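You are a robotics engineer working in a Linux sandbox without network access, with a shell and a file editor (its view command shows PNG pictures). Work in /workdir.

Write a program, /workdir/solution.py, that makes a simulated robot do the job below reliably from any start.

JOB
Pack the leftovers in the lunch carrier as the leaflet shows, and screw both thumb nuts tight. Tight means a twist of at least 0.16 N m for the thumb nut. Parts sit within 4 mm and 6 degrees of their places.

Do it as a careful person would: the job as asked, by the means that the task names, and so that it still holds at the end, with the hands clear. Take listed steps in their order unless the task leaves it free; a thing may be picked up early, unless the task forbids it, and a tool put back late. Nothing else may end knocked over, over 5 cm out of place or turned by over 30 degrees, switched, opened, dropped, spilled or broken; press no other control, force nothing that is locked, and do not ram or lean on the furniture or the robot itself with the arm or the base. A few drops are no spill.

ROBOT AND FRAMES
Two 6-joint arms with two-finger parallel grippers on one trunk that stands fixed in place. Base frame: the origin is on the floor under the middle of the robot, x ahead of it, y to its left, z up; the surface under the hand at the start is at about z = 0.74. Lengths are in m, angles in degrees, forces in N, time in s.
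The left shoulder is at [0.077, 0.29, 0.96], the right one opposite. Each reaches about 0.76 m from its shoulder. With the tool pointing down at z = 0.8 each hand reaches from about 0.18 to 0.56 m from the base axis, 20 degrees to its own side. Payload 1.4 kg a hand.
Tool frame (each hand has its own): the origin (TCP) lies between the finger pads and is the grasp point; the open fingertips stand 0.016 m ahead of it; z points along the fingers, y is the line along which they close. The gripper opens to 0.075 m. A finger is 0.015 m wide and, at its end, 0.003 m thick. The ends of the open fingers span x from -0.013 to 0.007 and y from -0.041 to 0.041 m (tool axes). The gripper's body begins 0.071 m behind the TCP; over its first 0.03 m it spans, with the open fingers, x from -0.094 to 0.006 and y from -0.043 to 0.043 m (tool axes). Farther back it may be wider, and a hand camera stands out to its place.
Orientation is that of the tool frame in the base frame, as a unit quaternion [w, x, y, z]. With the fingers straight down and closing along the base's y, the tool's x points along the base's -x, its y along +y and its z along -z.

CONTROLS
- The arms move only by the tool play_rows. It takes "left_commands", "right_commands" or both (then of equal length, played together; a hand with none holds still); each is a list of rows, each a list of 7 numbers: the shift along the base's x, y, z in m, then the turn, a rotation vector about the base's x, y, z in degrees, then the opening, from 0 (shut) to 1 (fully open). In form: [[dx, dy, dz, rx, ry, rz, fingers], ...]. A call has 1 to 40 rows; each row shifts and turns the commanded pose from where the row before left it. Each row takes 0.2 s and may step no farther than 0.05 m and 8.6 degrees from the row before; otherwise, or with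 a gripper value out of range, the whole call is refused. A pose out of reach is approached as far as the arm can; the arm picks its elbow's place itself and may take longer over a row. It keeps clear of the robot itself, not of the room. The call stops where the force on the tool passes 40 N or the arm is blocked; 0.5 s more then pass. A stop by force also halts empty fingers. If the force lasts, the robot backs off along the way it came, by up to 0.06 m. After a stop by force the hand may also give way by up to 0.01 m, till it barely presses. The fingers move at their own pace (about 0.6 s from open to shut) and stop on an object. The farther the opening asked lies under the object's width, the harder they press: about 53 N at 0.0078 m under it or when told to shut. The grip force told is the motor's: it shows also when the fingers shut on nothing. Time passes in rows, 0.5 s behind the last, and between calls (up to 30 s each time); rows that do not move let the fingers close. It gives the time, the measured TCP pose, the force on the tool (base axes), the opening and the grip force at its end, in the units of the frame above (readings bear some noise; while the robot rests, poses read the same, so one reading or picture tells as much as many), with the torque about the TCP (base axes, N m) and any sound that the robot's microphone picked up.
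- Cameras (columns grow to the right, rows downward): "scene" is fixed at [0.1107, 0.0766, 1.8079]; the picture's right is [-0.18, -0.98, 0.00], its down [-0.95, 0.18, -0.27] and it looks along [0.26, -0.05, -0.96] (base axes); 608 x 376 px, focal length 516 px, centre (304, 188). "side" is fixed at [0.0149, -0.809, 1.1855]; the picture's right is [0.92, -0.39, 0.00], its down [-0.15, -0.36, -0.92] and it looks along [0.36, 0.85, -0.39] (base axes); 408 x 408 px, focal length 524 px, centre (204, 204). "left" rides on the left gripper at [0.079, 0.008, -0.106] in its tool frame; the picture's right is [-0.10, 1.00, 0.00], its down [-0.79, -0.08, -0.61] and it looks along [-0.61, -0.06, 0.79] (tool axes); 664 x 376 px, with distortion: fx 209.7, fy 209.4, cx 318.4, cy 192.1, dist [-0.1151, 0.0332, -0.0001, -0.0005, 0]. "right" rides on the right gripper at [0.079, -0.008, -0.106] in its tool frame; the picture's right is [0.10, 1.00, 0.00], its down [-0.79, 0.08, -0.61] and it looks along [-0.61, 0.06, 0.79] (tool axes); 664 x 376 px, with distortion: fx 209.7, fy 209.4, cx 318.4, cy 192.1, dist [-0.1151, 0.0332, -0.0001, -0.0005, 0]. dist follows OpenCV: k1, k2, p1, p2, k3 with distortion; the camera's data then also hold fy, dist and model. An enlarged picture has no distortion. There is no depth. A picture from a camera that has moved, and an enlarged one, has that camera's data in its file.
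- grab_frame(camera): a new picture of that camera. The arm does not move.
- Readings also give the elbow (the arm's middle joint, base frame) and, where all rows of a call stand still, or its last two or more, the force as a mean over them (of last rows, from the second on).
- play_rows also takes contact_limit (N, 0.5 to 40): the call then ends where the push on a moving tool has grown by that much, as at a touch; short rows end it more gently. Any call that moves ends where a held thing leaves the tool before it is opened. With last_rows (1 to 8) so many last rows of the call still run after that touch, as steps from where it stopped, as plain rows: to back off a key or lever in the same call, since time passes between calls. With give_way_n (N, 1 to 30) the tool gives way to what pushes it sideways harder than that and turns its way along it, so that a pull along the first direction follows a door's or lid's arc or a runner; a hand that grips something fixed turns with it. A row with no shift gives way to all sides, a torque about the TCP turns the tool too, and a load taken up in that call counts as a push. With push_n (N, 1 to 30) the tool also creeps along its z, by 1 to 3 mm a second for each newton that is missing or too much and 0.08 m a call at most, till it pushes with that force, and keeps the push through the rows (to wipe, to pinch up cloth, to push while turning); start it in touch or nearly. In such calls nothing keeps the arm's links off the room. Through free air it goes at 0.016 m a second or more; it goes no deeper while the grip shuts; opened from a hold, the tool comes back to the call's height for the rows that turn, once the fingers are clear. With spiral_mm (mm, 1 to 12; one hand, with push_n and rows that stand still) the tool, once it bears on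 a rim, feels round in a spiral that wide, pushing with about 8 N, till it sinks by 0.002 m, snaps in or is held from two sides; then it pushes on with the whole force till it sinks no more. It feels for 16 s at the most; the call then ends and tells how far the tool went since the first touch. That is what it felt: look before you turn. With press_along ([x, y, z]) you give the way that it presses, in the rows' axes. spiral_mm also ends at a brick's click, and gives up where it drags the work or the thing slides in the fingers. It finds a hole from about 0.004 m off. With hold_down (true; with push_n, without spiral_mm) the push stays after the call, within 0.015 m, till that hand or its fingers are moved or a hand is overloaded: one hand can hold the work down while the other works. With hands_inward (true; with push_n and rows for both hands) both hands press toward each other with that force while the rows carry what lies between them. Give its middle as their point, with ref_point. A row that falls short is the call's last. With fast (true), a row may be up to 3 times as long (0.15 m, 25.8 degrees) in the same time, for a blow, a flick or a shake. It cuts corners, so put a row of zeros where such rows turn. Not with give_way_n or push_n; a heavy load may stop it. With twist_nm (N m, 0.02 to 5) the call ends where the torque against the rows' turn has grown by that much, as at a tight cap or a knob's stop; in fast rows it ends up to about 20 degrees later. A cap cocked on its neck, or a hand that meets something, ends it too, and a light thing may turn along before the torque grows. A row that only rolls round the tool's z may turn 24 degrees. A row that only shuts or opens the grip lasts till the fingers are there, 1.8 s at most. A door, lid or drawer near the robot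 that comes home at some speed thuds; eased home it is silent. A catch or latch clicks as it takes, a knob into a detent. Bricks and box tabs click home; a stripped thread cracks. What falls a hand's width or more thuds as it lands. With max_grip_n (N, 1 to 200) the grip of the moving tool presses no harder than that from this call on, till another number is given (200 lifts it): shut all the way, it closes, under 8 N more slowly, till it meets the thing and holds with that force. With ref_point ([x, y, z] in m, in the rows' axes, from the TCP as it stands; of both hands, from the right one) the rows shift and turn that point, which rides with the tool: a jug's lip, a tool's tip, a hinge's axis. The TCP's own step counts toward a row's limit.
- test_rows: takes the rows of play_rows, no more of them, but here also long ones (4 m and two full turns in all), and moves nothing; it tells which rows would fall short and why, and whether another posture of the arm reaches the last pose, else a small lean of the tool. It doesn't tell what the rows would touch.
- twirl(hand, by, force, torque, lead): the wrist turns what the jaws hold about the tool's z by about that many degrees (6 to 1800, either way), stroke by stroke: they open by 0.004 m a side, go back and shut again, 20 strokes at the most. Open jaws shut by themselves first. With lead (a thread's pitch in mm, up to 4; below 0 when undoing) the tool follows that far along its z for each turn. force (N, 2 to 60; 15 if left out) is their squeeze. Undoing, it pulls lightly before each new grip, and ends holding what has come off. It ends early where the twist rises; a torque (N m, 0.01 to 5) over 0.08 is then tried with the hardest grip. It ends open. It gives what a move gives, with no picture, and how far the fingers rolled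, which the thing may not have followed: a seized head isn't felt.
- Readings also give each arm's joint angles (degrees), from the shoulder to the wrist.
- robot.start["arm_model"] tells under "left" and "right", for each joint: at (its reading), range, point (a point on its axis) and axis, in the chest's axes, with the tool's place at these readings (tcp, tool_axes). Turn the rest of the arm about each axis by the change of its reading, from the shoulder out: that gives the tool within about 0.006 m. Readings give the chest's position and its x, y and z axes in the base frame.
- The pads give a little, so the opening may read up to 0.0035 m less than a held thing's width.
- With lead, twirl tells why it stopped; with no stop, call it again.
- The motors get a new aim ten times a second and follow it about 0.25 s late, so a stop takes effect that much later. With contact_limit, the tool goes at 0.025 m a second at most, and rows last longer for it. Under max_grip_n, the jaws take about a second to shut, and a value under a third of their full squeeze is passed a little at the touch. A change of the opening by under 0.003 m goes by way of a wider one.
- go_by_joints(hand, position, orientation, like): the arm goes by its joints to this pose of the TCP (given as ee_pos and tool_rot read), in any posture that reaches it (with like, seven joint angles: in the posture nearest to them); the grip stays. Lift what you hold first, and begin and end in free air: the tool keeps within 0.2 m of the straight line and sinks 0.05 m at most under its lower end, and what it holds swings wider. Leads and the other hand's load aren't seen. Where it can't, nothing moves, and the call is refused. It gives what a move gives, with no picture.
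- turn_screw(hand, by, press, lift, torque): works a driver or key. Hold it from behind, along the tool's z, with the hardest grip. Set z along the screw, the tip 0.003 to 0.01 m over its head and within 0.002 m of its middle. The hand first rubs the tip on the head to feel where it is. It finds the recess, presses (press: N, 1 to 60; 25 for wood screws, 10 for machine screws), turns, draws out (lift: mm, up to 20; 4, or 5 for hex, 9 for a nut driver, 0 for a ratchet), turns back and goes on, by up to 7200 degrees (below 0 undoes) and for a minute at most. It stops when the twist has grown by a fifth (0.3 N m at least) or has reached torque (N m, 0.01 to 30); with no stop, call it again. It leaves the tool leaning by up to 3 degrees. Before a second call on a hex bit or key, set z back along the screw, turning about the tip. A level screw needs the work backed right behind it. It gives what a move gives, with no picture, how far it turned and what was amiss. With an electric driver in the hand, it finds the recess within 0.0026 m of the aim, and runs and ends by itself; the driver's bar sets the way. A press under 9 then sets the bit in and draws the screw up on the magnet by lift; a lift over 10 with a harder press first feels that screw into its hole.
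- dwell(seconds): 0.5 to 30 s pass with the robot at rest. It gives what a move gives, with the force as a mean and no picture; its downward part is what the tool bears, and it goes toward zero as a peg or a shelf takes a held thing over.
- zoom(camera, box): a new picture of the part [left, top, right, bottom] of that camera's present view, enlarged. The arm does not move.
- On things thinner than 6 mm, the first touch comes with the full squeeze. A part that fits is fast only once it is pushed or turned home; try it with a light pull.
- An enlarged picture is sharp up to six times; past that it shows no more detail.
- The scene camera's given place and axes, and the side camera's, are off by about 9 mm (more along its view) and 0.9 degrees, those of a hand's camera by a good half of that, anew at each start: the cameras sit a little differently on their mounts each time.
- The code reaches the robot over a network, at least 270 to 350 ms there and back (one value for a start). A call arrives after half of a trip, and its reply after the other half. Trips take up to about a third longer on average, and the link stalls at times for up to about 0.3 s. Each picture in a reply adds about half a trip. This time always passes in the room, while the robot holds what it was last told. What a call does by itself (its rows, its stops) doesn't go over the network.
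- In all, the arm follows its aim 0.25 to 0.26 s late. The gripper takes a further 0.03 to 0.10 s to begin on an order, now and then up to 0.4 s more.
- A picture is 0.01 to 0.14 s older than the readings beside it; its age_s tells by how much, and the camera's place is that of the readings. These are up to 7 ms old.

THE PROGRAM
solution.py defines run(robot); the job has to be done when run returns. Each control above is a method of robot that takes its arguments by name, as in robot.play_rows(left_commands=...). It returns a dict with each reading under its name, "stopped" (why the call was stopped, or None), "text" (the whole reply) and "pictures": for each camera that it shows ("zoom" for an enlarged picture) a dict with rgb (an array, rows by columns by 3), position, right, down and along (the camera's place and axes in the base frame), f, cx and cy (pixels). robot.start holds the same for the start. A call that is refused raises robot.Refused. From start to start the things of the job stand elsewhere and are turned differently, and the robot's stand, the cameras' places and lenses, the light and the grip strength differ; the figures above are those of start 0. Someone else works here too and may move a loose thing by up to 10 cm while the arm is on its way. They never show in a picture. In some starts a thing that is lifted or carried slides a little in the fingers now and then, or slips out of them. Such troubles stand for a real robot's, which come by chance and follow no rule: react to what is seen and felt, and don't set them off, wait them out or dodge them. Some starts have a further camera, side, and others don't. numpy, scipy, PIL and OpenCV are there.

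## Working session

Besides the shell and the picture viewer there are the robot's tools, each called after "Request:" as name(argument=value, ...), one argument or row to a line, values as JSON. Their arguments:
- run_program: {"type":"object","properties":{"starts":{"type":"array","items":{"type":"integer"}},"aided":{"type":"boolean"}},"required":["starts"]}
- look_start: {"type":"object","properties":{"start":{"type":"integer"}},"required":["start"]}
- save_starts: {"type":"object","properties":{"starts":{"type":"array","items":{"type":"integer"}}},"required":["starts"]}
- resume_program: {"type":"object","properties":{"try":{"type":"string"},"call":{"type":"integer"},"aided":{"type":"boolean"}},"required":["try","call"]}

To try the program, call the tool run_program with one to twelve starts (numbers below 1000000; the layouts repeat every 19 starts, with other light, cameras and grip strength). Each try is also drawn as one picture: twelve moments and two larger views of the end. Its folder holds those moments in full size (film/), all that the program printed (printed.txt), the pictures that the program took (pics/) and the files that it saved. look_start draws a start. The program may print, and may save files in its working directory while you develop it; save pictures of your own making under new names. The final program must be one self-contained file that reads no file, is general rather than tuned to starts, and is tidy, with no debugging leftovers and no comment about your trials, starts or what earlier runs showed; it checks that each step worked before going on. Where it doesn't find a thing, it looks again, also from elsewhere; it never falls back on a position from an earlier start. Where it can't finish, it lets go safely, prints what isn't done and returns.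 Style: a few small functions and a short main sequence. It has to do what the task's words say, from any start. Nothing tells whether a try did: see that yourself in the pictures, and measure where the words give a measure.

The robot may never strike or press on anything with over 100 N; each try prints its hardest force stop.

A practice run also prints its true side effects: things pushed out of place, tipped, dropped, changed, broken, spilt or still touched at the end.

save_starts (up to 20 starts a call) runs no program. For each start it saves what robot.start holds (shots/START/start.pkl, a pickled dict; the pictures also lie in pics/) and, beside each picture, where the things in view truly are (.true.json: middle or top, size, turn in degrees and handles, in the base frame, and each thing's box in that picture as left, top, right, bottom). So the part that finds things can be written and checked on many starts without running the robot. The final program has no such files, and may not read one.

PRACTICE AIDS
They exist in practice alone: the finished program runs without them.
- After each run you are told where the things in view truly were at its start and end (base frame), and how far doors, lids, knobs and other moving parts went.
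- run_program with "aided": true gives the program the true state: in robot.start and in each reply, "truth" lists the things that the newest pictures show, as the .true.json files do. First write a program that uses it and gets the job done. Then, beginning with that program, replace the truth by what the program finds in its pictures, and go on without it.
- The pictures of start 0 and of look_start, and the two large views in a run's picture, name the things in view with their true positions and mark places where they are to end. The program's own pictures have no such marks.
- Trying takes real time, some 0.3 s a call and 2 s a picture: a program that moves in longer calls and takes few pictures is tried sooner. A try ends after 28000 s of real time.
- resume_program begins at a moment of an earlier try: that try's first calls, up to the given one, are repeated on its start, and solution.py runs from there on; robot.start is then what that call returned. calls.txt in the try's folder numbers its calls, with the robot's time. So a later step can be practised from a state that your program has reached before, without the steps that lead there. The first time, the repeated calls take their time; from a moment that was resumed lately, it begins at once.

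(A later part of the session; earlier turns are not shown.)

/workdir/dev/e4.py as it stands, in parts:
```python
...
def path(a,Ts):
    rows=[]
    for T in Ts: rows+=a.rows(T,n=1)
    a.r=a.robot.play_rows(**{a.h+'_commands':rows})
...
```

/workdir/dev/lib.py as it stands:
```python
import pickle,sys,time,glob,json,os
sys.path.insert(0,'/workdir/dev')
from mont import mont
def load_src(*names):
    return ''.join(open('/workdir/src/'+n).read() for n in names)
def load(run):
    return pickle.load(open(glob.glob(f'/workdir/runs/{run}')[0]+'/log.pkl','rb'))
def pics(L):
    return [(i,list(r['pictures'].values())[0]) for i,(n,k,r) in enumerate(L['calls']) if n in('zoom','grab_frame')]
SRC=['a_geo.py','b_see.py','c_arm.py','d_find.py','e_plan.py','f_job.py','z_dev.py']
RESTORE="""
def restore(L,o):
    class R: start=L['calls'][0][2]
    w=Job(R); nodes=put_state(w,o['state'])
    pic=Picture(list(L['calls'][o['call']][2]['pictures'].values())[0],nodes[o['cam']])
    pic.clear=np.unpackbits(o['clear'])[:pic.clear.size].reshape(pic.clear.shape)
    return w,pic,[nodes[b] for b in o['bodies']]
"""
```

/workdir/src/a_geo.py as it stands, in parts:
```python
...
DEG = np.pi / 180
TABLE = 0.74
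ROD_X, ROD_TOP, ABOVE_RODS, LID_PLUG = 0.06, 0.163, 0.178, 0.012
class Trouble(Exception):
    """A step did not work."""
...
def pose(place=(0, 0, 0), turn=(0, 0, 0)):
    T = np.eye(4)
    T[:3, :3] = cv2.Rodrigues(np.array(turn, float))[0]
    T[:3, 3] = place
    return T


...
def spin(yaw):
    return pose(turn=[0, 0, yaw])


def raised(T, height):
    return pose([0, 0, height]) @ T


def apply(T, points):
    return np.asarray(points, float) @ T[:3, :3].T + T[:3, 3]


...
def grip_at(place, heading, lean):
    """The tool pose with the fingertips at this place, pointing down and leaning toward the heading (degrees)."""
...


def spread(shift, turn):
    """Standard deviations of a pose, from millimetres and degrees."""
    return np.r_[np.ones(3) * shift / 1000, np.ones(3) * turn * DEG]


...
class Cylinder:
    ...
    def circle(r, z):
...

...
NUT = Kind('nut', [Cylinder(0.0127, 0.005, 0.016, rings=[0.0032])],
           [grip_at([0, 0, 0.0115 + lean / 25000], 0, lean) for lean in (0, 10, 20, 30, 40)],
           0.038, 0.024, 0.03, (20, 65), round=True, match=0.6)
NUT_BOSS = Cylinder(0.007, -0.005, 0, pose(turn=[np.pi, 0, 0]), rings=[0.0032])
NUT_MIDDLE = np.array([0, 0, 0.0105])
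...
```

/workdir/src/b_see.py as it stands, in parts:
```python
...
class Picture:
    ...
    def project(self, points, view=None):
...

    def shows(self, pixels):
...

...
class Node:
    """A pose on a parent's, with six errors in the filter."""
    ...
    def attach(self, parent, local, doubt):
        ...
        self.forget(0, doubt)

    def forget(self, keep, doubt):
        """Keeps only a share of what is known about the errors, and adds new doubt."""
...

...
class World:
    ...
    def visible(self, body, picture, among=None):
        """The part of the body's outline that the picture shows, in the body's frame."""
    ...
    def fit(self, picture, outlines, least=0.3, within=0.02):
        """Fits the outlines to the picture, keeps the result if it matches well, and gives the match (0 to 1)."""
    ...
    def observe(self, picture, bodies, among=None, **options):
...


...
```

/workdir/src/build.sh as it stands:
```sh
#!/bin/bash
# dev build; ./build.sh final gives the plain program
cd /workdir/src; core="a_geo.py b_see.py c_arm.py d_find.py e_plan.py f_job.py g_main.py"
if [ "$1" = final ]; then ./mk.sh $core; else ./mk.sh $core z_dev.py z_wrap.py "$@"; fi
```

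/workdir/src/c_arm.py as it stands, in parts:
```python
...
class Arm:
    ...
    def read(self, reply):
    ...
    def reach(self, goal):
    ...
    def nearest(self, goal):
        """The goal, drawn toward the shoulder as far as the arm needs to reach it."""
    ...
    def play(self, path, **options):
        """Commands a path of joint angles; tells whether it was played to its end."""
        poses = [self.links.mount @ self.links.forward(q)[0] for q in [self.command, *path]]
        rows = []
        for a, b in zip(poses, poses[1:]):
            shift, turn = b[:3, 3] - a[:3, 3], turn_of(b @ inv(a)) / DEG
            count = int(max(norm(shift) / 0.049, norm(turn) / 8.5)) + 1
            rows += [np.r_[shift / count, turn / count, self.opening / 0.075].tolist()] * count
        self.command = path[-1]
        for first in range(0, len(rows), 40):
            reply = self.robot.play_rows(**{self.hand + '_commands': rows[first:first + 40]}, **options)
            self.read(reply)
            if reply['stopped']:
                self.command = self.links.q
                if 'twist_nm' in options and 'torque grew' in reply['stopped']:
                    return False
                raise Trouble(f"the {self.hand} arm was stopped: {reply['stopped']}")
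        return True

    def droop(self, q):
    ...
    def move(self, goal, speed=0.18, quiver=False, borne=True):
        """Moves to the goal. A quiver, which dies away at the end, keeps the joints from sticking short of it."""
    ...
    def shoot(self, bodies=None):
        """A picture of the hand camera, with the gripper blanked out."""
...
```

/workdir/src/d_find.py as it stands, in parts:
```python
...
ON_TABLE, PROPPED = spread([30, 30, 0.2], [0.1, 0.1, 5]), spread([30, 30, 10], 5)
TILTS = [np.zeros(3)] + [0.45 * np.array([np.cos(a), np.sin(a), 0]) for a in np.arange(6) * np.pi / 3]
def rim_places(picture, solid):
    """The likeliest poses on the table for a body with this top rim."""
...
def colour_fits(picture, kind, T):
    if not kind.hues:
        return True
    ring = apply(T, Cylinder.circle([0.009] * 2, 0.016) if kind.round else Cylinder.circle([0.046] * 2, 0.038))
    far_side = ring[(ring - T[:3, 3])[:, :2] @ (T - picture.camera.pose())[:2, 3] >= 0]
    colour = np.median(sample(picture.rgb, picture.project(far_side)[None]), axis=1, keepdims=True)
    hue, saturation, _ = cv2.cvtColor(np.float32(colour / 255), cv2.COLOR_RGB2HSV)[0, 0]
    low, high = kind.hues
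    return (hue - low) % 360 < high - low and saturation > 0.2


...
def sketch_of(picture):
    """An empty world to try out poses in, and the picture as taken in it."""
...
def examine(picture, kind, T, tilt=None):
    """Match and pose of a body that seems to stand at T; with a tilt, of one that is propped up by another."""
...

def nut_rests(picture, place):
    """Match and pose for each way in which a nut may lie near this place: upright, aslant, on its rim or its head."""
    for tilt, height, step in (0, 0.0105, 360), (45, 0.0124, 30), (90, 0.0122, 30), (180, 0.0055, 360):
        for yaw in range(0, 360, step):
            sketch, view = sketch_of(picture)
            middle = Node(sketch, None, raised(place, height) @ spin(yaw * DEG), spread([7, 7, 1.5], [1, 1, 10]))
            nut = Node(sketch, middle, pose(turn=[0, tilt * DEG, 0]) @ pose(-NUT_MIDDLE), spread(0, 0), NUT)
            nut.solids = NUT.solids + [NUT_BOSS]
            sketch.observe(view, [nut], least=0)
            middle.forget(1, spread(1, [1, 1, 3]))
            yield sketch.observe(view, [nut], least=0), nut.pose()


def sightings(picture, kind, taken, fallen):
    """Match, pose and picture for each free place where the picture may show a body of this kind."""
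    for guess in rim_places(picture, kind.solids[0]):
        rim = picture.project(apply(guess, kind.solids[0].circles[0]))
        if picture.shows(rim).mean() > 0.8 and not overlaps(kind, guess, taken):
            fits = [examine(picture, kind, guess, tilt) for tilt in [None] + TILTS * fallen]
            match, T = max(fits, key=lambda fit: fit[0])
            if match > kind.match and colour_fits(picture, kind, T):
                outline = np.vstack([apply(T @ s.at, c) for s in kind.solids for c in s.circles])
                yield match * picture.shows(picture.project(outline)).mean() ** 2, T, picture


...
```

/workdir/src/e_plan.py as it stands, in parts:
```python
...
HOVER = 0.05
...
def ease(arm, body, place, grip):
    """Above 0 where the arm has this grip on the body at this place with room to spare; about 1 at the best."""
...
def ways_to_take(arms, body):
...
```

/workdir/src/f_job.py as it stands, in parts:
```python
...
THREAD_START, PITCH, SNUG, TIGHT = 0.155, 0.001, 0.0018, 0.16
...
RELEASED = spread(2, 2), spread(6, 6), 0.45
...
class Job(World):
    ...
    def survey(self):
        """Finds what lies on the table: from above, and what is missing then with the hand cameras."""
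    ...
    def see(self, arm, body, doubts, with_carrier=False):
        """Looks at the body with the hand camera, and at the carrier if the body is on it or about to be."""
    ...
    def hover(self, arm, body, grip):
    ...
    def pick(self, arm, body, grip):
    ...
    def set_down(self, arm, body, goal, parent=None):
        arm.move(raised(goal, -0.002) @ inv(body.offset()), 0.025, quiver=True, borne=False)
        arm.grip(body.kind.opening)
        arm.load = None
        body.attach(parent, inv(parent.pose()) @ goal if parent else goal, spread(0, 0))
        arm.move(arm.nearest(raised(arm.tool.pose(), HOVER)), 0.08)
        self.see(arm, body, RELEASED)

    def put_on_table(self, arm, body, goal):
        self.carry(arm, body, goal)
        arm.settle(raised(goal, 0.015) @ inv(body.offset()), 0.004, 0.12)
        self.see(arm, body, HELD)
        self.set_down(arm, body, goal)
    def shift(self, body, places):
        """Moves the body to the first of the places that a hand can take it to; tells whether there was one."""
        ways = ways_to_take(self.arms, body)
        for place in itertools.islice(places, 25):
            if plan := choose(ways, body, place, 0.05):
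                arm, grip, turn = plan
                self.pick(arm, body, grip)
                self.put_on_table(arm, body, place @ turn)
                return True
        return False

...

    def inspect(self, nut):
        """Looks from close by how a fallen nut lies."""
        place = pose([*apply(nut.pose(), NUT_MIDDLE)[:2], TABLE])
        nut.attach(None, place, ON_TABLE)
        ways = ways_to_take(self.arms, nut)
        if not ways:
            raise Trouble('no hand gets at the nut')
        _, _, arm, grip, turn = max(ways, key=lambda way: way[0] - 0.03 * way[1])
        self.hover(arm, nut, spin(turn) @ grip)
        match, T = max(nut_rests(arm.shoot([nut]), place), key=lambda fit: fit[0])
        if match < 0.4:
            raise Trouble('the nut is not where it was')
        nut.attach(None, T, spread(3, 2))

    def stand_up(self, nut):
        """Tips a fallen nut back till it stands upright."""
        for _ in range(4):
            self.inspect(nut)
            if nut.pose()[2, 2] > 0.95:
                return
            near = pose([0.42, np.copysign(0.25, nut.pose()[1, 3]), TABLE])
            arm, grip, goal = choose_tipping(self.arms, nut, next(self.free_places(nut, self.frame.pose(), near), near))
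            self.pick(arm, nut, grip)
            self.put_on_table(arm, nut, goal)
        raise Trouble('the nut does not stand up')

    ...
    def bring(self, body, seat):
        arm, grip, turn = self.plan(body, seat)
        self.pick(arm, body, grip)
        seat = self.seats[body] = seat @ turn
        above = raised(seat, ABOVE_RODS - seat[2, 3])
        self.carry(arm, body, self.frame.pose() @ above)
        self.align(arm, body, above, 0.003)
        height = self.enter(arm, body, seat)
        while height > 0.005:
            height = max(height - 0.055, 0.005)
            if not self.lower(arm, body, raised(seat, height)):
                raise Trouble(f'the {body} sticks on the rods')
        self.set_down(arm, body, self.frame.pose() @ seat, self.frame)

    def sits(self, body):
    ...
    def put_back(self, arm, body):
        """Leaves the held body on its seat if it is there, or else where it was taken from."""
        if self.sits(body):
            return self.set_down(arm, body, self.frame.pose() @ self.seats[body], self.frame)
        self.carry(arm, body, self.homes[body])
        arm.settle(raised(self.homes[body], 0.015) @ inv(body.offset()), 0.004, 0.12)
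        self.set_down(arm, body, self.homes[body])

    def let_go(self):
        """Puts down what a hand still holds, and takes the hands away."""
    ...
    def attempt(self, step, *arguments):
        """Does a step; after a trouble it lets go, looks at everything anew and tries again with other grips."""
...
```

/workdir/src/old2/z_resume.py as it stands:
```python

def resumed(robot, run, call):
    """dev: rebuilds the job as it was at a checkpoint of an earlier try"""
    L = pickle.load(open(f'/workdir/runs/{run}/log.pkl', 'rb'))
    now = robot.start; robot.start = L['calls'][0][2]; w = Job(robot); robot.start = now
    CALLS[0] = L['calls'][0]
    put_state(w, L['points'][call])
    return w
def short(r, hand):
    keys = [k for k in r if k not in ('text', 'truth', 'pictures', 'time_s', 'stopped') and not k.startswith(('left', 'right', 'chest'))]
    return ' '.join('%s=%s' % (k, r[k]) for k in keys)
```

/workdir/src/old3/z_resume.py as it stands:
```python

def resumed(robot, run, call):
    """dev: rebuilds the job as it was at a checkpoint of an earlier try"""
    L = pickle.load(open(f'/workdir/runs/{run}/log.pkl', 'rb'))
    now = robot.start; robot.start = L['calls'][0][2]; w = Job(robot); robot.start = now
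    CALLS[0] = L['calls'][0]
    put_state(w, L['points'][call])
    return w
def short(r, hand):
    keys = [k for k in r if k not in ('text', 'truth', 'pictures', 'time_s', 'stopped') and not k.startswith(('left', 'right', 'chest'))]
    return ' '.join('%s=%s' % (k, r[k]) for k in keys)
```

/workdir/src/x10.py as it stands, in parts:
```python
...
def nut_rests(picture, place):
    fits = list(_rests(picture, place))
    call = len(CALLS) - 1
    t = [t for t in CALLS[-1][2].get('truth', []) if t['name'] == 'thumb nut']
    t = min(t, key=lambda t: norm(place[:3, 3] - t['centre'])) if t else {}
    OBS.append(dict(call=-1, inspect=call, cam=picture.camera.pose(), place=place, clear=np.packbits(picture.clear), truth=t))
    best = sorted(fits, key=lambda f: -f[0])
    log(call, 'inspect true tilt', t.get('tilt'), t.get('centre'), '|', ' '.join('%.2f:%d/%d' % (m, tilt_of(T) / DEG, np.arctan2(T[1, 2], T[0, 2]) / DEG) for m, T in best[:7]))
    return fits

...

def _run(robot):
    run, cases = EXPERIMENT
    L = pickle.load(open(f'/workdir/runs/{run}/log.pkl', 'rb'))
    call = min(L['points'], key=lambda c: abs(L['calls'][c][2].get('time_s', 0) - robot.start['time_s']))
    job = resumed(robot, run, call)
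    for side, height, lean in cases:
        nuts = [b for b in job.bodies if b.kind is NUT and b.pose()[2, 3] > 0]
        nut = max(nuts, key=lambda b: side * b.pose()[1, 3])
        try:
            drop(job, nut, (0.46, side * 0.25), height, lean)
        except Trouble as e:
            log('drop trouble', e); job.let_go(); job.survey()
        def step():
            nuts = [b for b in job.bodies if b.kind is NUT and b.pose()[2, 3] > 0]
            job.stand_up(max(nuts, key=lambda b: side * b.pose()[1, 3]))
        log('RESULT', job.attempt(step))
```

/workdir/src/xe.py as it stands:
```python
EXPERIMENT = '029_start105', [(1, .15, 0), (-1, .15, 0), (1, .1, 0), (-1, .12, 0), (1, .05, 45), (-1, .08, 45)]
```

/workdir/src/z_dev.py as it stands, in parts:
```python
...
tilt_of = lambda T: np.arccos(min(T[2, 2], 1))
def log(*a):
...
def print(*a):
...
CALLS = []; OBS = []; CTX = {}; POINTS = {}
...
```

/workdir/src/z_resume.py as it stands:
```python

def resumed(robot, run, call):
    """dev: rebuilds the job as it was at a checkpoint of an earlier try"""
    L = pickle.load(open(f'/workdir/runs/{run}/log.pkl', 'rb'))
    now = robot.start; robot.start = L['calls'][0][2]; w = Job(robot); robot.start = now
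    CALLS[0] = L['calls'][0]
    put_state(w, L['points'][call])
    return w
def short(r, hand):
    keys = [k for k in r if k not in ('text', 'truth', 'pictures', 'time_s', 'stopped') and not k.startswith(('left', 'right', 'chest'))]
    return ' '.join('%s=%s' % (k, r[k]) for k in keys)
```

```bash
cd /workdir; python3 - <<'E'
import sys,re; sys.path.insert(0,'dev')
from lib import *
import numpy as np
from scipy.spatial.transform import Rotation as R
def rd(r,h):
    w,x,y,z=r[h+'_tool_rot']; return np.array(r[h+'_ee_pos']),R.from_quat([x,y,z,w])
for run,h,a,b in (('023_start7','right',425,432),('029_start110','left',436,446),('031_start105','right',13,60)):
    L=load(run); print(run)
    A=B=rd(L['calls'][a][2],h)
    for i in range(a+1,b+1):
        n,k,r=L['calls'][i]
        if n!='play_rows' or h+'_commands' not in k: continue
        m=re.search(r'out of reach.*?: row (\d+)',r['text']); rows=np.array(k[h+'_commands'])[:int(m[1]) if m else 40]
        for row in rows:
            A,B=[(p+row[:3],R.from_rotvec(row[3:6],degrees=True)*q) for p,q in (A,B)]
        M=rd(r,h)
        print(i,'SHORT' if m else '     ',*['%s %s %s'%(t,((M[0]-p)*1000).round().astype(int),(M[1]*q.inv()).as_rotvec(degrees=True).round(1)) for t,(p,q) in (('A',A),('  B',B))], re.findall('short by.*',r['text']))
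        if m: B=M
E
```

```text
023_start7
426       A [ 0 -3 -4] [-0.4  0.6  2. ]   B [ 0 -3 -4] [-0.4  0.6  2. ] []
427       A [ 0 -3 -4] [-0.4  0.9  2.7]   B [ 0 -3 -4] [-0.4  0.9  2.7] []
428 SHORT A [ 0 -4 -5] [-0.3  0.9  3.1]   B [ 0 -4 -5] [-0.3  0.9  3.1] ['short by 0.0 m and 3.0 degrees)']
430       A [  1  -1 -10] [-0.1  2.1  3.5]   B [ 0  3 -6] [-0.1  1.1  0.5] []
431       A [1 0 1] [0.5 0.9 3.3]   B [0 4 5] [ 0.2 -0.1  0.3] []
432       A [ 3 -2  0] [ 1.4 -2.1  3.3]   B [3 2 4] [-0.  -0.6  0.8] []
029_start110
437       A [-5 -3  3] [ 0.3 -0.3  1.3]   B [-5 -3  3] [ 0.3 -0.3  1.3] []
438       A [-4 -3  3] [ 0.2 -0.2  1.7]   B [-4 -3  3] [ 0.2 -0.2  1.7] []
439       A [-2 -2  3] [ 0.2 -0.3  1.6]   B [-2 -2  3] [ 0.2 -0.3  1.6] []
440       A [-2 -2  3] [ 0.2 -0.3  2.4]   B [-2 -2  3] [ 0.2 -0.3  2.4] []
441 SHORT A [-3 -3  4] [ 0.2 -0.3  2.6]   B [-3 -3  4] [ 0.2 -0.3  2.6] ['short by 0.0 m and 3.0 degrees)']
444 SHORT A [-1  2 -2] [ 0.2 -0.8  8.5]   B [ 2  5 -6] [ 0.3 -0.5  5.9] ['short by 0.005 m and 6.0 degrees)']
445 SHORT A [  3  -2 -14] [-0.1 -0.2 10.9]   B [  4  -4 -12] [-0.2  0.7  2.4] ['short by 0.003 m and 2.0 degrees)']
446       A [ 4  2 -8] [2.2 2.7 8.8]   B [1 4 6] [ 0.2 -0.1 -1.6] []
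031_start105
14       A [-2  2 -2] [-0.3  1.   0.2]   B [-2  2 -2] [-0.3  1.   0.2] []
15       A [-2  2 -5] [-0.6  1.2 -0.1]   B [-2  2 -5] [-0.6  1.2 -0.1] []
16       A [-2  3 -3] [-0.4  1.1  0. ]   B [-2  3 -3] [-0.4  1.1  0. ] []
17       A [-2  2 -4] [-0.4  1.   0. ]   B [-2  2 -4] [-0.4  1.   0. ] []
19       A [-2  2  1] [0.3 0.6 0.7]   B [-2  2  1] [0.3 0.6 0.7] []
20 SHORT A [-3 13  1] [ 2.1 -0.3 -3.1]   B [-3 13  1] [ 2.1 -0.3 -3.1] ['short by 0.005 m and 3.0 degrees)']
21       A [-8  4 -8] [-0.5  1.5 -2.9]   B [-5 -8 -9] [-2.5  1.8  0.2] []
22       A [-5  4  1] [ 0.2  0.4 -3.1]   B [-3 -9  0] [-1.9  0.6  0.1] []
23       A [-6  3 -6] [-0.5  1.3 -2.9]   B [-4 -9 -6] [-2.6  1.5  0.2] []
24       A [-6  3 -3] [-0.3  1.2 -3. ]   B [ -3 -10  -4] [-2.3  1.4  0.1] []
26       A [-6  0 -3] [-0.3 -0.4 -3.3]   B [ -3 -12  -4] [ 1.7 -0.2 -0.1] []
27       A [-6  1 -3] [-0.3 -0.4 -3.3]   B [ -3 -12  -4] [ 1.7 -0.2 -0.1] []
31       A [-6  0 -3] [-0.3 -0.4 -3.3]   B [ -3 -12  -4] [ 1.7 -0.2 -0.2] []
32       A [-6  0 -3] [-0.3 -0.4 -3.3]   B [ -3 -12  -4] [ 1.7 -0.2 -0.2] []
33       A [-6  0 -3] [-0.3 -0.4 -3.3]   B [ -3 -12  -4] [ 1.7 -0.2 -0.2] []
37       A [-6  0 -3] [-0.3 -0.4 -3.3]   B [ -3 -12  -4] [ 1.7 -0.2 -0.2] []
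38 SHORT A [-12  -4  -3] [-0.2 -0.5 -3.1]   B [ -9 -17  -4] [ 1.7 -0.3  0.1] ['short by 0.005 m and 0.0 degrees)']
39 SHORT A [-9 -4 12] [ 1.3 -1.5 -3.2]   B [ 3  0 15] [ 1.6 -1.  -0.2] ['short by 0.014 m and 1.0 degrees)']
40 SHORT A [ -4 -15  22] [ 3.2 -2.8 -3.2]   B [  5 -11   9] [ 2.  -1.2  0.1] ['short by 0.016 m and 2.0 degrees)']
41 SHORT A [  0 -18  29] [ 4.7 -3.3 -3. ]   B [ 4 -2  7] [ 1.5 -0.5  0.1] ['short by 0.008 m and 2.0 degrees)']
42 SHORT A [  3 -19  36] [ 7.  -4.2 -3.2]   B [ 4 -2  7] [ 2.3 -0.9 -0.2] ['short by 0.009 m and 2.0 degrees)']
44 SHORT A [ 5 -3 32] [ 0.7 -7.9 -0.2]   B [ 1 16 -4] [-0.5  0.2  2.8] ['short by 0.013 m and 2.0 degrees)']
45 SHORT A [ 2  3 31] [ 4.4 -7.8 -4.7]   B [-3  7 -1] [ 0.4 -1.  -5. ] ['short by 0.008 m and 4.0 degrees)']
46       A [ 2  3 31] [ 4.5 -7.7 -4.8]   B [0 0 0] [ 0.1  0.1 -0. ] []
50       A [ 2  3 31] [ 4.5 -7.7 -4.8]   B [0 0 0] [ 0.1  0.1 -0. ] []
51       A [ 2  3 31] [ 4.5 -7.7 -4.8]   B [0 0 0] [ 0.1  0.1 -0. ] []
55       A [ 3  3 30] [ 4.4 -7.7 -4.6]   B [0 0 0] [-0.   0.1  0.1] []
```

View /workdir/tmp/b.png

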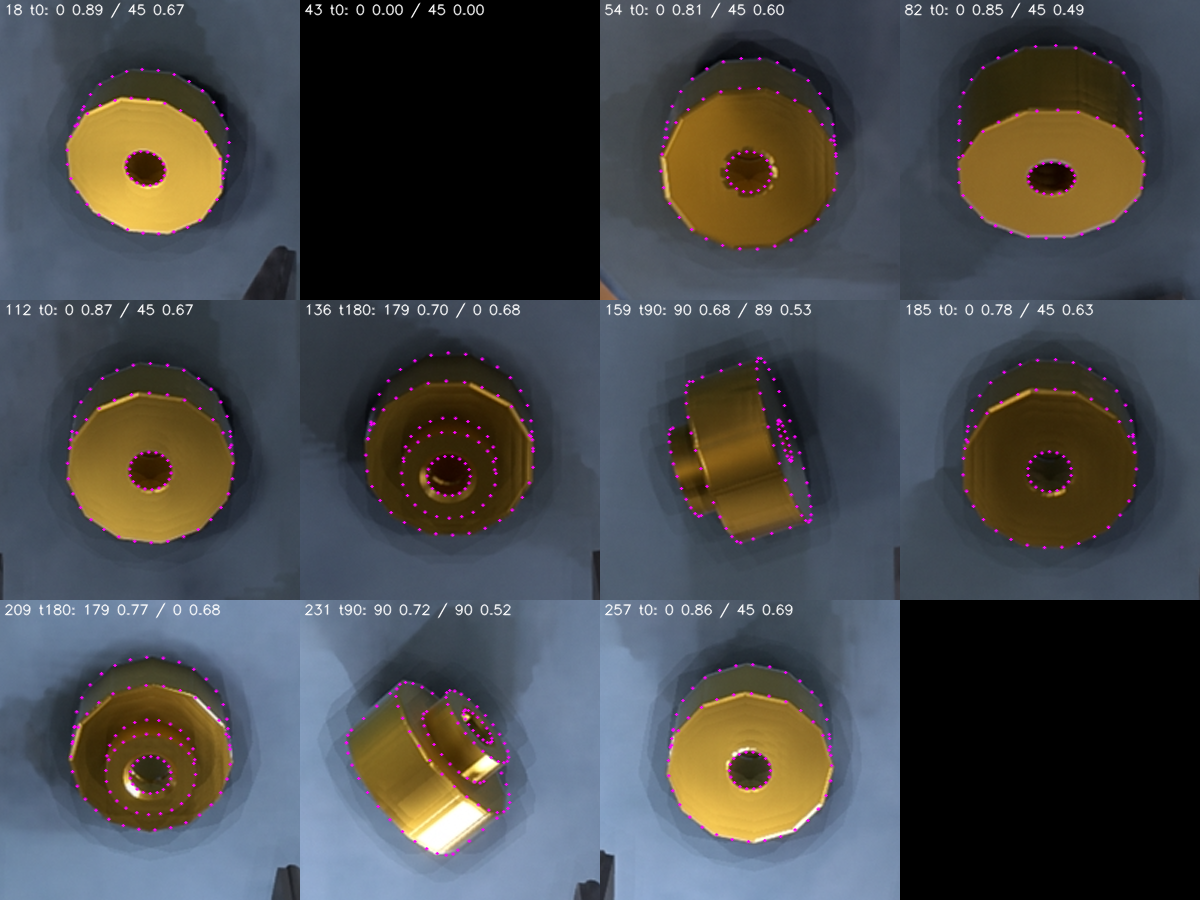

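View /workdir/tmp/a.png

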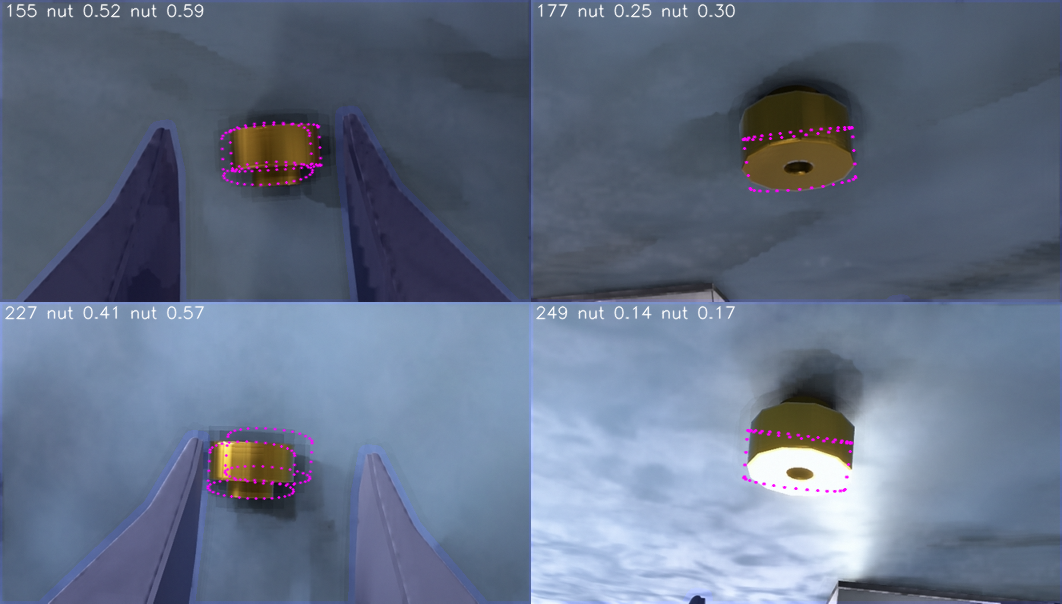

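```bash
cd /workdir/src; python3 - <<'E'
def sub(f, old, new):
    s=open(f).read(); assert s.count(old)==1,(f,old,s.count(old)); open(f,'w').write(s.replace(old,new))
sub('c_arm.py',"""            if reply['stopped']:
                self.command = self.links.q
                if 'twist_nm' in options and 'torque grew' in reply['stopped']:
                    return False
                raise Trouble(f"the {self.hand} arm was stopped: {reply['stopped']}")
        return True
""","""            if why := reply['stopped'] or 'out of reach' in reply['text'] and 'out of reach':
                self.command = self.links.q
                if 'torque grew' in why or not reply['stopped'] and np.abs(path[-1] - self.command).max() < 8 * DEG:
                    return False
                raise Trouble(f'the {self.hand} arm was stopped: {why}')
        return True
""")
sub('f_job.py',"""        arm.move(arm.nearest(raised(arm.tool.pose(), HOVER)), 0.08)
        self.see(arm, body, RELEASED)

""","""        arm.move(arm.nearest(raised(arm.tool.pose(), HOVER)), 0.08)

    def put_on_seat(self, arm, body):
        self.set_down(arm, body, self.frame.pose() @ self.seats[body], self.frame)
        self.see(arm, body, RELEASED)

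""")
sub('f_job.py',"""                self.put_on_table(arm, body, place @ turn)
""","""                self.put_on_table(arm, body, place @ turn)
                self.see(arm, body, RELEASED)
""")
sub('f_job.py',"""        self.set_down(arm, body, self.frame.pose() @ seat, self.frame)
""","""        self.put_on_seat(arm, body)
""")
sub('f_job.py',"""            return self.set_down(arm, body, self.frame.pose() @ self.seats[body], self.frame)
""","""            return self.put_on_seat(arm, body)
""")
E
cd ../dev; cat > t62.py <<'E'
from lib import *
exec(load_src(*SRC))
from PIL import Image
d='/workdir/runs/030_start211/pics/'
for f in sorted(os.listdir(d)):
    if f.endswith('.png') and int(f[:3])>=268:
        j=json.load(open(d+f[:-4]+'.json'))
        data=dict(j,rgb=np.array(Image.open(d+f).convert('RGB')))
        view=pose(j['position']); view[:3,:3]=Rotation.from_matrix(np.c_[j['right'],j['down'],j['along']]).as_matrix()
        pic=Picture(data,Node(World(),None,view,spread(0,0)))
        nut=np.array([.361,.333,.752])
        if not pic.shows(pic.project(nut[None]))[0] or view[2,3]<0.95: continue
        t0=time.time(); G=rim_places(pic,NUT.solids[0]); out=[]
        for k,g in enumerate(G):
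            if norm(g[:2,3]-nut[:2])<0.04:
                m,T=max((examine(pic,NUT,g,t) for t in [None]+TILTS),key=lambda s:s[0]); t1=time.time()
                m2,T2=max(nut_rests(pic,g),key=lambda s:s[0])
                out.append('#%d %s old %.2f col %d | rests %.2f t%d col %d %.1fs'%(k,((g[:2,3]-nut[:2])*1000).round(),m,colour_fits(pic,NUT,T),m2,tilt_of(T2)/DEG,colour_fits(pic,NUT,T2),time.time()-t1))
        builtins.print(f,'%.2f'%view[2,3],len(G),*out)
E
timeout 550 python3 t62.py
```

```text
270_zoom.png 1.82 8 #0 [ 9. -7.] old 0.61 col 1 | rests 0.66 t0 col 1 0.8s
272_left.png 1.07 8 #0 [ -1. -11.] old 0.67 col 0 | rests 0.68 t0 col 1 0.8s
277_left.png 1.07 8 #0 [ 1. -8.] old 0.57 col 0 | rests 0.65 t90 col 0 0.9sTraceback (most recent call last):
  File "/workdir/dev/t62.py", line 18, in <module>
    out.append('#%d %s old %.2f col %d | rests %.2f t%d col %d %.1fs'%(k,((g[:2,3]-nut[:2])*1000).round(),m,colour_fits(pic,NUT,T),m2,tilt_of(T2)/DEG,colour_fits(pic,NUT,T2),time.time()-t1))
                                                                                                                                                      ~~~~~~~~~~~^^^^^^^^^^^^
  File "<string>", line 651, in colour_fits
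  File "<string>", line 196, in sample
cv2.error: OpenCV(4.12.0) /io/opencv/modules/imgproc/src/imgwarp.cpp:1703: error: (-215:Assertion failed) !_map1.empty() in function 'remap'
```

```bash
cd /workdir/src; python3 - <<'E'
def sub(f, old, new):
    s=open(f).read(); assert s.count(old)==1,(f,old,s.count(old)); open(f,'w').write(s.replace(old,new))
sub('d_find.py',"""Cylinder.circle([0.009] * 2, 0.016) if""","""Cylinder.circle([0.009] * 2, 0.012) if""")
sub('d_find.py',"""(ring - T[:3, 3])[:, :2] @""","""(ring - ring.mean(0))[:, :2] @""")
E
cd ../dev; cat > t62.py <<'E'
from lib import *
exec(load_src(*SRC))
from PIL import Image
d='/workdir/runs/030_start211/pics/'
for f in sorted(os.listdir(d)):
    if f.endswith('.png') and int(f[:3])>=268:
        j=json.load(open(d+f[:-4]+'.json'))
        data=dict(j,rgb=np.array(Image.open(d+f).convert('RGB')))
        view=pose(j['position']); view[:3,:3]=Rotation.from_matrix(np.c_[j['right'],j['down'],j['along']]).as_matrix()
        pic=Picture(data,Node(World(),None,view,spread(0,0)))
        nut=np.array([.361,.333,.752])
        if not pic.shows(pic.project(nut[None]))[0] or view[2,3]<0.95: continue
        t0=time.time(); G=rim_places(pic,NUT.solids[0]); out=[]; ph=[0,0]
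        for k,g in enumerate(G):
            m,T=max((examine(pic,NUT,g,t) for t in [None]+TILTS),key=lambda s:s[0])
            m2,T2=max(nut_rests(pic,g),key=lambda s:s[0]); c,c2=colour_fits(pic,NUT,T),colour_fits(pic,NUT,T2)
            if norm(g[:2,3]-nut[:2])<0.03: out.append('#%d %s old %.2f col %d | rests %.2f t%d col %d g%d'%(k,((g[:2,3]-nut[:2])*1000).round(),m,c,m2,tilt_of(T2)/DEG,c2,colour_fits(pic,NUT,g)))
            else: ph=[max(ph[0],m*c),max(ph[1],m2*c2)]
        builtins.print(f,'%.2f'%view[2,3],len(G),*out,'phantoms %.2f %.2f'%tuple(ph),flush=True)
E
timeout 570 python3 t62.py
```

```text
270_zoom.png 1.82 8 #0 [ 9. -7.] old 0.61 col 1 | rests 0.66 t0 col 1 g1 phantoms 0.49 0.46
272_left.png 1.07 8 #0 [ -1. -11.] old 0.67 col 0 | rests 0.68 t0 col 1 g1 phantoms 0.49 0.56
277_left.png 1.07 8 #0 [ 1. -8.] old 0.57 col 0 | rests 0.65 t90 col 1 g0 phantoms 0.51 0.67
283_zoom.png 1.82 8 #0 [ 9. -7.] old 0.62 col 1 | rests 0.68 t44 col 1 g1 phantoms 0.34 0.00
285_left.png 1.07 8 #0 [ -1. -11.] old 0.66 col 0 | rests 0.69 t0 col 1 g1 phantoms 0.58 0.47
290_left.png 1.07 8 #0 [ -6. -11.] old 0.64 col 1 | rests 0.71 t44 col 1 g1 phantoms 0.48 0.66
300_zoom.png 1.82 8 #0 [ 9. -7.] old 0.61 col 1 | rests 0.64 t44 col 1 g1 phantoms 0.34 0.00
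308_zoom.png 1.82 8 #0 [ 9. -7.] old 0.66 col 1 | rests 0.66 t44 col 1 g1 phantoms 0.49 0.00
310_left.png 1.07 8 #0 [ -1. -11.] old 0.70 col 0 | rests 0.69 t0 col 1 g1 phantoms 0.67 0.57
315_left.png 1.07 8 #0 [ 2. -7.] old 0.56 col 0 | rests 0.69 t90 col 1 g0 phantoms 0.61 0.68
319_zoom.png 1.82 8 #0 [ 9. -7.] old 0.59 col 1 | rests 0.69 t44 col 1 g1 phantoms 0.32 0.43
321_left.png 1.07 8 #0 [ -1. -11.] old 0.64 col 1 | rests 0.68 t0 col 1 g1 phantoms 0.65 0.47
331_zoom.png 1.82 8 #0 [ 9. -7.] old 0.60 col 1 | rests 0.66 t44 col 0 g1 phantoms 0.41 0.32
333_left.png 1.07 8 #0 [  0. -10.] old 0.66 col 0 | rests 0.67 t0 col 1 g1 phantoms 0.72 0.56
337_left.png 1.07 8 #0 [ -7. -12.] old 0.52 col 1 | rests 0.66 t90 col 1 g1 phantoms 0.59 0.67
```

```bash
cd /workdir/src; python3 - <<'E'
import re
def sub(f, old, new):
    s=open(f).read(); assert s.count(old)==1,(f,old,s.count(old)); open(f,'w').write(s.replace(old,new))
s=open('d_find.py').read()
a=s.index('def nut_rests'); b=s.index('def sightings')
s=s[:a]+'''def nut_poses(picture, place):
    """Evidence and pose for each way in which a nut seems to lie here: upright, aslant, on its rim or on its head."""
    for tilt, height, step in (0, 0.0105, 360), (45, 0.0124, 30), (90, 0.0122, 30), (180, 0.0055, 360):
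        for yaw in range(0, 360, step):
            sketch, view = sketch_of(picture)
            middle = Node(sketch, None, raised(place, height) @ spin(yaw * DEG), spread([7, 7, 1.5], [1, 1, 10]))
            nut = Node(sketch, middle, pose(turn=[0, tilt * DEG, 0]) @ pose(-NUT_MIDDLE), spread(0, 0), NUT)
            nut.solids = NUT.solids + [NUT_BOSS]
            sketch.observe(view, [nut], least=0)
            middle.forget(1, spread(1, [1, 1, 3]))
            if (match := sketch.observe(view, [nut], least=0)) > 0.45:
                yield (match - 0.35) * len(sketch.visible(nut, view)), nut.pose()


'''+s[b:]
open('d_find.py','w').write(s)
sub('d_find.py',"""            if match > kind.match and colour_fits""","""            if match > (min(kind.match, 0.52) if fallen else kind.match) and colour_fits""")
s=open('f_job.py').read()
a=s.index('    def inspect'); b=s.index('    def stand_up')
s=s[:a]+'''    def inspect(self, nut):
        """Looks from close by, and at a slant, how a fallen nut lies."""
        place = pose([*apply(nut.pose(), NUT_MIDDLE)[:2], TABLE])
        nut.attach(None, place, ON_TABLE)
        if not (ways := ways_to_take(self.arms, nut)):
            raise Trouble('no hand gets at the nut')
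        _, _, arm, grip, turn = max(ways, key=lambda way: way[0] - 0.1 * abs(way[1] - 2))
        self.hover(arm, nut, spin(turn) @ grip)
        if not (fits := list(nut_poses(arm.shoot([nut]), place))):
            raise Trouble('the nut is not where it was')
        nut.attach(None, max(fits, key=lambda fit: fit[0])[1], spread(3, 2))

'''+s[b:]
open('f_job.py','w').write(s)

s=open('x10.py').read().replace('nut_rests','nut_poses').replace("'%.2f:%d/%d'","'%.0f:%d/%d'")
s=s.replace("""    run, cases = EXPERIMENT
    L = pickle.load(open(f'/workdir/runs/{run}/log.pkl', 'rb'))
    call = min(L['points'], key=lambda c: abs(L['calls'][c][2].get('time_s', 0) - robot.start['time_s']))
""","""    run, call, cases = EXPERIMENT
""")
s=s.replace("""def _run(robot):""","""_put = Job.put_on_table
def put_and_survey(s, arm, body, goal):
    _put(s, arm, body, goal)
    if abs(goal[2, 2]) < 0.5:
        s.survey(); n = len(CALLS) - 1
        tr = [t for c in CALLS[-12:] for t in c[2].get('truth', []) if t['name'] == 'thumb nut']
        log(n, 'SURVEY', [(np.round(apply(b.pose(), NUT_MIDDLE), 3).tolist(), round(tilt_of(b.pose()) / DEG)) for b in s.bodies[7:]], {(tuple(t['centre']), t['tilt']) for t in tr})
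        a, b = s.bodies[7:]
        if norm((a.pose() - goal)[:2, 3]) < norm((b.pose() - goal)[:2, 3]) and body is b or norm((a.pose() - goal)[:2, 3]) > norm((b.pose() - goal)[:2, 3]) and body is a:
            Ta, Tb = a.pose(), b.pose(); a.attach(None, Tb, ON_TABLE); b.attach(None, Ta, ON_TABLE)
Job.put_on_table = put_and_survey

def _run(robot):""")
open('x10.py','w').write(s)
E
sed -i 's/nut_rests/nut_poses/; s/other=next(f for f in fits if f\[1\]\[:3,2\]@T\[:3,2\]<0.85)/other=next((f for f in fits if f[1][:3,2]@T[:3,2]<0.85),(0,T))/; s/%d %.2f \/ %d %.2f/%d %.0f \/ %d %.0f/; s/; m,T=fits\[0\]/\n        if not fits: continue\n        m,T=fits[0]/' ../dev/t61.py; (cd ../dev; python3 t61.py 031_start105)
echo "EXPERIMENT = '029_start110', 190, [(1, .16, 0), (-1, .16, 0), (1, .16, 20), (-1, .16, 30), (1, .12, 35), (-1, .03, 45), (1, .04, 45), (-1, .13, 20), (1, .16, 10), (-1, .06, 45)]" > xe.py
./build.sh z_resume.py x10.py xe.py
```

```text
031_start105 18 t0: 0 37 / 45 22
031_start105 54 t0: 0 32 / 45 17
031_start105 82 t0: 0 35 / 179 13
031_start105 112 t0: 0 36 / 45 22
031_start105 136 t180: 179 37 / 0 23
031_start105 159 t90: 90 28 / 89 18
031_start105 185 t0: 0 30 / 45 19
031_start105 209 t180: 179 43 / 0 23
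031_start105 231 t90: 90 37 / 90 14
031_start105 257 t0: 0 35 / 45 24
```

Request:
resume_program(
  try="029_start110",
  call=190,
  aided=true,
)

```text
start 110: the program ran to its end; ended at 1662 s after 409 calls; force stops 0; side effects: none; picture: runs/032_start110/film.png
truly, at the start (base frame, m): carrier frame middle [0.464, -0.01, 0.821], turned -90.0 degrees; fried rice tier middle [0.366, 0.362, 0.762], turned -59.0 degrees; chicken tier middle [0.482, 0.165, 0.762], turned -88.0 degrees; broccoli tier middle [0.33, 0.162, 0.762], turned 47.0 degrees; inner lid middle [0.332, -0.057, 0.747], turned -158.0 degrees; inner lid middle [0.393, -0.363, 0.747], turned -34.0 degrees; carrier cover middle [0.475, -0.187, 0.762], turned -91.0 degrees; thumb nut middle [0.53, 0.316, 0.748], turned 24.0 degrees; thumb nut middle [0.383, -0.188, 0.748], turned -35.0 degrees; carrier leaflet middle [0.608, -0.01, 0.888], turned -90.0 degrees
truly, at the end (base frame, m): carrier frame middle [0.464, -0.01, 0.821], turned -90.0 degrees; fried rice tier middle [0.465, -0.01, 0.772], turned -90.0 degrees; chicken tier middle [0.465, -0.01, 0.817], turned -90.0 degrees; broccoli tier middle [0.464, -0.01, 0.863], turned -90.0 degrees; inner lid middle [0.465, -0.01, 0.788], turned -131.0 degrees; inner lid middle [0.464, -0.01, 0.834], turned 25.0 degrees; carrier cover middle [0.465, -0.01, 0.906], turned -90.0 degrees; thumb nut middle [0.382, 0.174, 0.748], turned 110.0 degrees; thumb nut middle [0.544, -0.229, 0.75], turned -159.0 degrees; short log middle [0.404, -0.63, 0.754], turned -3.0 degrees; window log middle [0.334, -0.76, 0.754], turned -92.0 degrees; door log middle [0.394, -0.76, 0.754], turned -87.0 degrees; window log middle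 [0.459, -0.76, 0.754], turned -88.0 degrees
391 Trouble: no hand gets at the nut
394 Trouble: no hand gets at the nut
397 Trouble: no hand gets at the nut
400 Trouble: no hand gets at the nut
403 Trouble: no hand gets at the nut
406 Trouble: no hand gets at the nut
409 Trouble: no hand gets at the nut
```

```bash
cd /workdir; grep -E 'DROPPED|inspect|SURVEY|RESULT|Trouble|trouble|  !' runs/032_start110/notes.txt | cut -c1-190 | sed 's/, (\[0[^)]*), (\[0[^)]*)\]$/]/'; cd dev; MIN=1 python3 t61.py 032_start110 > /dev/null
```

```text
  ! 15 play_rows None [('heard', 'thud')]
DROPPED 0.16 0 [([0.459, 0.248, 0.748], 0), ([0.383, -0.188, 0.748], 0)]
24 inspect true tilt 0 [0.459, 0.248, 0.748] | 36:0/-130 14:44/174 13:44/150 12:179/-38 10:89/158 9:89/174
RESULT True
  ! 40 play_rows None [('heard', 'thud')]
DROPPED 0.16 0 [([0.459, 0.248, 0.748], 0), ([0.46, -0.249, 0.748], 0)]
49 inspect true tilt 0 [0.46, -0.249, 0.748] | 35:0/159 9:89/175 9:45/-178 8:44/152
RESULT True
  ! 64 play_rows None [('heard', 'thud')]
DROPPED 0.16 20 [([0.537, 0.243, 0.748], 0), ([0.46, -0.249, 0.748], 0)]
73 inspect true tilt 0 [0.537, 0.243, 0.748] | 36:0/-30 11:44/150 10:44/116 7:44/174
RESULT True
  ! 88 play_rows None [('heard', 'thud')]
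DROPPED 0.16 30 [([0.537, 0.243, 0.748], 0), ([0.513, -0.262, 0.748], 180)]
97 inspect true tilt 180 [0.513, -0.262, 0.748] | 47:179/-86 22:0/-44 13:44/151 9:44/90 7:44/121
119 SURVEY [([0.538, 0.245, 0.75], 0), ([0.427, -0.251, 0.751], 0)] {((0.537, 0.243, 0.748), 0), ((0.428, -0.251, 0.752), 90), ((0.431, -0.25, 0.767), 103), ((0.432, -0.251, 0.754), 102), ((
122 inspect true tilt 90 [0.428, -0.251, 0.752] | 34:89/-60 16:89/-47 16:90/120 9:45/-99
143 inspect true tilt 0 [0.421, -0.248, 0.748] | 34:0/174 10:89/174 9:44/178 8:44/153
RESULT True
  ! 158 play_rows None [('heard', 'thud')]
DROPPED 0.12 35 [([0.466, 0.256, 0.748], 0), ([0.421, -0.248, 0.748], 0)]
167 inspect true tilt 0 [0.466, 0.256, 0.748] | 36:0/-47 12:44/173 12:89/159 11:44/150 8:89/168
RESULT True
DROPPED 0.03 45 [([0.466, 0.256, 0.748], 0), ([0.479, -0.273, 0.752], 90)]
191 inspect true tilt 90 [0.479, -0.273, 0.752] | 35:89/-57 33:90/-53 18:89/124 10:44/154 9:44/-118
215 inspect true tilt 0 [0.418, -0.247, 0.748] | 35:0/153 10:44/178 10:89/172
RESULT True
DROPPED 0.04 45 [([0.502, 0.223, 0.748], 180), ([0.418, -0.247, 0.748], 0)]
239 inspect true tilt 180 [0.502, 0.223, 0.748] | 45:179/87 17:0/-140 10:45/-155 9:44/155 7:45/177
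261 SURVEY [([0.417, -0.246, 0.75], 0), ([0.435, 0.254, 0.782], 26)] {((0.427, 0.25, 0.765), 101), ((0.418, -0.247, 0.748), 0), ((0.427, 0.252, 0.937), 102), ((0.493, 0.223, 0.931), 178), ((
264 inspect true tilt 90 [0.427, 0.251, 0.752] | 35:89/60 34:89/60 18:90/-116
285 inspect true tilt 0 [0.42, 0.245, 0.748] | 36:0/-121 12:44/152 11:44/175 11:179/-73 9:89/157
RESULT True
  ! 300 play_rows None [('heard', 'thud')]
DROPPED 0.13 20 [([0.42, 0.245, 0.748], 0), ([0.498, -0.213, 0.748], 180)]
309 inspect true tilt 180 [0.498, -0.213, 0.748] | 34:179/174 19:0/-85 12:45/-89 10:45/-117 10:45/115 9:45/-59 7:89/-87
331 SURVEY [([0.421, 0.248, 0.75], 0), ([0.433, -0.232, 0.782], 26)] {((0.427, -0.254, 0.94), 110), ((0.432, -0.245, 0.752), 90), ((0.43, -0.252, 0.755), 112), ((0.43, -0.25, 0.767), 110), (
334 inspect true tilt 90 [0.431, -0.245, 0.752] | 36:89/-60 22:89/119 14:90/-42 9:44/153
355 inspect true tilt 0 [0.42, -0.247, 0.748] | 34:0/175 10:89/174 8:44/179 8:44/152
RESULT True
drop trouble the nut is not where it was
370 inspect true tilt 0 [0.382, 0.174, 0.748] | 36:0/-149 11:44/148 11:44/176 11:89/157 9:89/171
RESULT True
DROPPED 0.06 45 [([0.382, 0.174, 0.748], 0), ([0.544, -0.229, 0.75], 29)]
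391 Trouble: no hand gets at the nut
394 Trouble: no hand gets at the nut
397 Trouble: no hand gets at the nut
400 Trouble: no hand gets at the nut
403 Trouble: no hand gets at the nut
406 Trouble: no hand gets at the nut
409 Trouble: no hand gets at the nut
RESULT False
```

View /workdir/tmp/a.png

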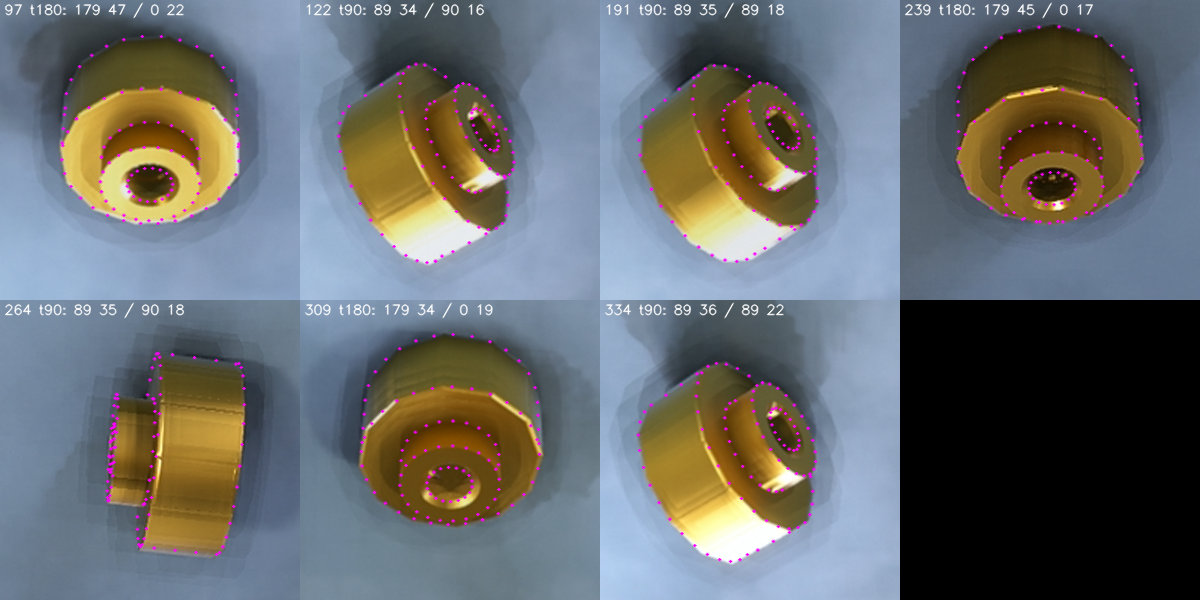

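```bash
cd /workdir/src; cat > x11.py <<'E'

def lay(job, nut, spot, azimuth):
    H = TABLE + 0.0135
    def best(options):
        return max(((min(ease(a, nut, nut.pose(), g), ease(a, nut, G, g)), a, g, G) for a, g, G in options), key=lambda p: p[0])[1:]
    def grip(h, lean): return inv(nut.pose()) @ grip_at([*apply(nut.pose(), NUT_MIDDLE)[:2], H], h, lean)
    job.inspect(nut)
    if nut.pose()[2, 2] > 0.9:
        arm, g, G = best((a, grip(h, 45), grip_at([*spot, H], k, -32) @ inv(grip(h, 45))) for a in job.arms for h in (-30, 0, 30) for k in range(0, 360, 30))
        job.pick(arm, nut, g); _put(job, arm, nut, G); job.inspect(nut)
    T = nut.pose(); az = np.arctan2(T[1, 2], T[0, 2]) / DEG
    arm, g, G = best((a, grip(az + t, l), grip_at([*spot, H], azimuth + t, l) @ inv(grip(az + t, l))) for a in job.arms for t in (0, 180) for l in (0, 10, 20))
    if min(ease(arm, nut, T, g), ease(arm, nut, G, g)) < 0.1: raise Trouble('cannot lay')
    job.pick(arm, nut, g); _put(job, arm, nut, G)
    log('LAID', azimuth)

def _run(robot):
    run, call, cases = EXPERIMENT
    job = resumed(robot, run, call)
    def nut_at(side): return max([b for b in job.bodies if b.kind is NUT and b.pose()[2, 3] > 0], key=lambda b: side * b.pose()[1, 3])
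    for i, (spot, azimuth) in enumerate(cases):
        side = np.sign(spot[1]); nut = nut_at(side)
        try: lay(job, nut, spot, azimuth)
        except Trouble as e: log('lay trouble', e); job.let_go()
        job.fallen.append(nut); job.survey()
        if i < len(cases) - 2: log('RESULT', job.attempt(lambda: job.stand_up(nut_at(side))))
    for x in (-ROD_X, ROD_X): log('RESULT', job.attempt(job.pack, NUT, pose([x, 0, THREAD_START])))
    job.attempt(job.screw, 0, SNUG)
    for n in (1, 0, 1): job.attempt(job.screw, n)
    job.let_go()
E
echo "EXPERIMENT = '029_start105', 190, [((.42, .3), 0), ((.42, -.28), 0), ((.38, .35), 180), ((.5, -.33), 140), ((.52, .33), 35), ((.36, -.15), 20), ((.36, .333), 70), ((.45, -.2), -150)]" > xe.py
./build.sh z_resume.py x10.py x11.py xe.py
```

```text
(no output)
```

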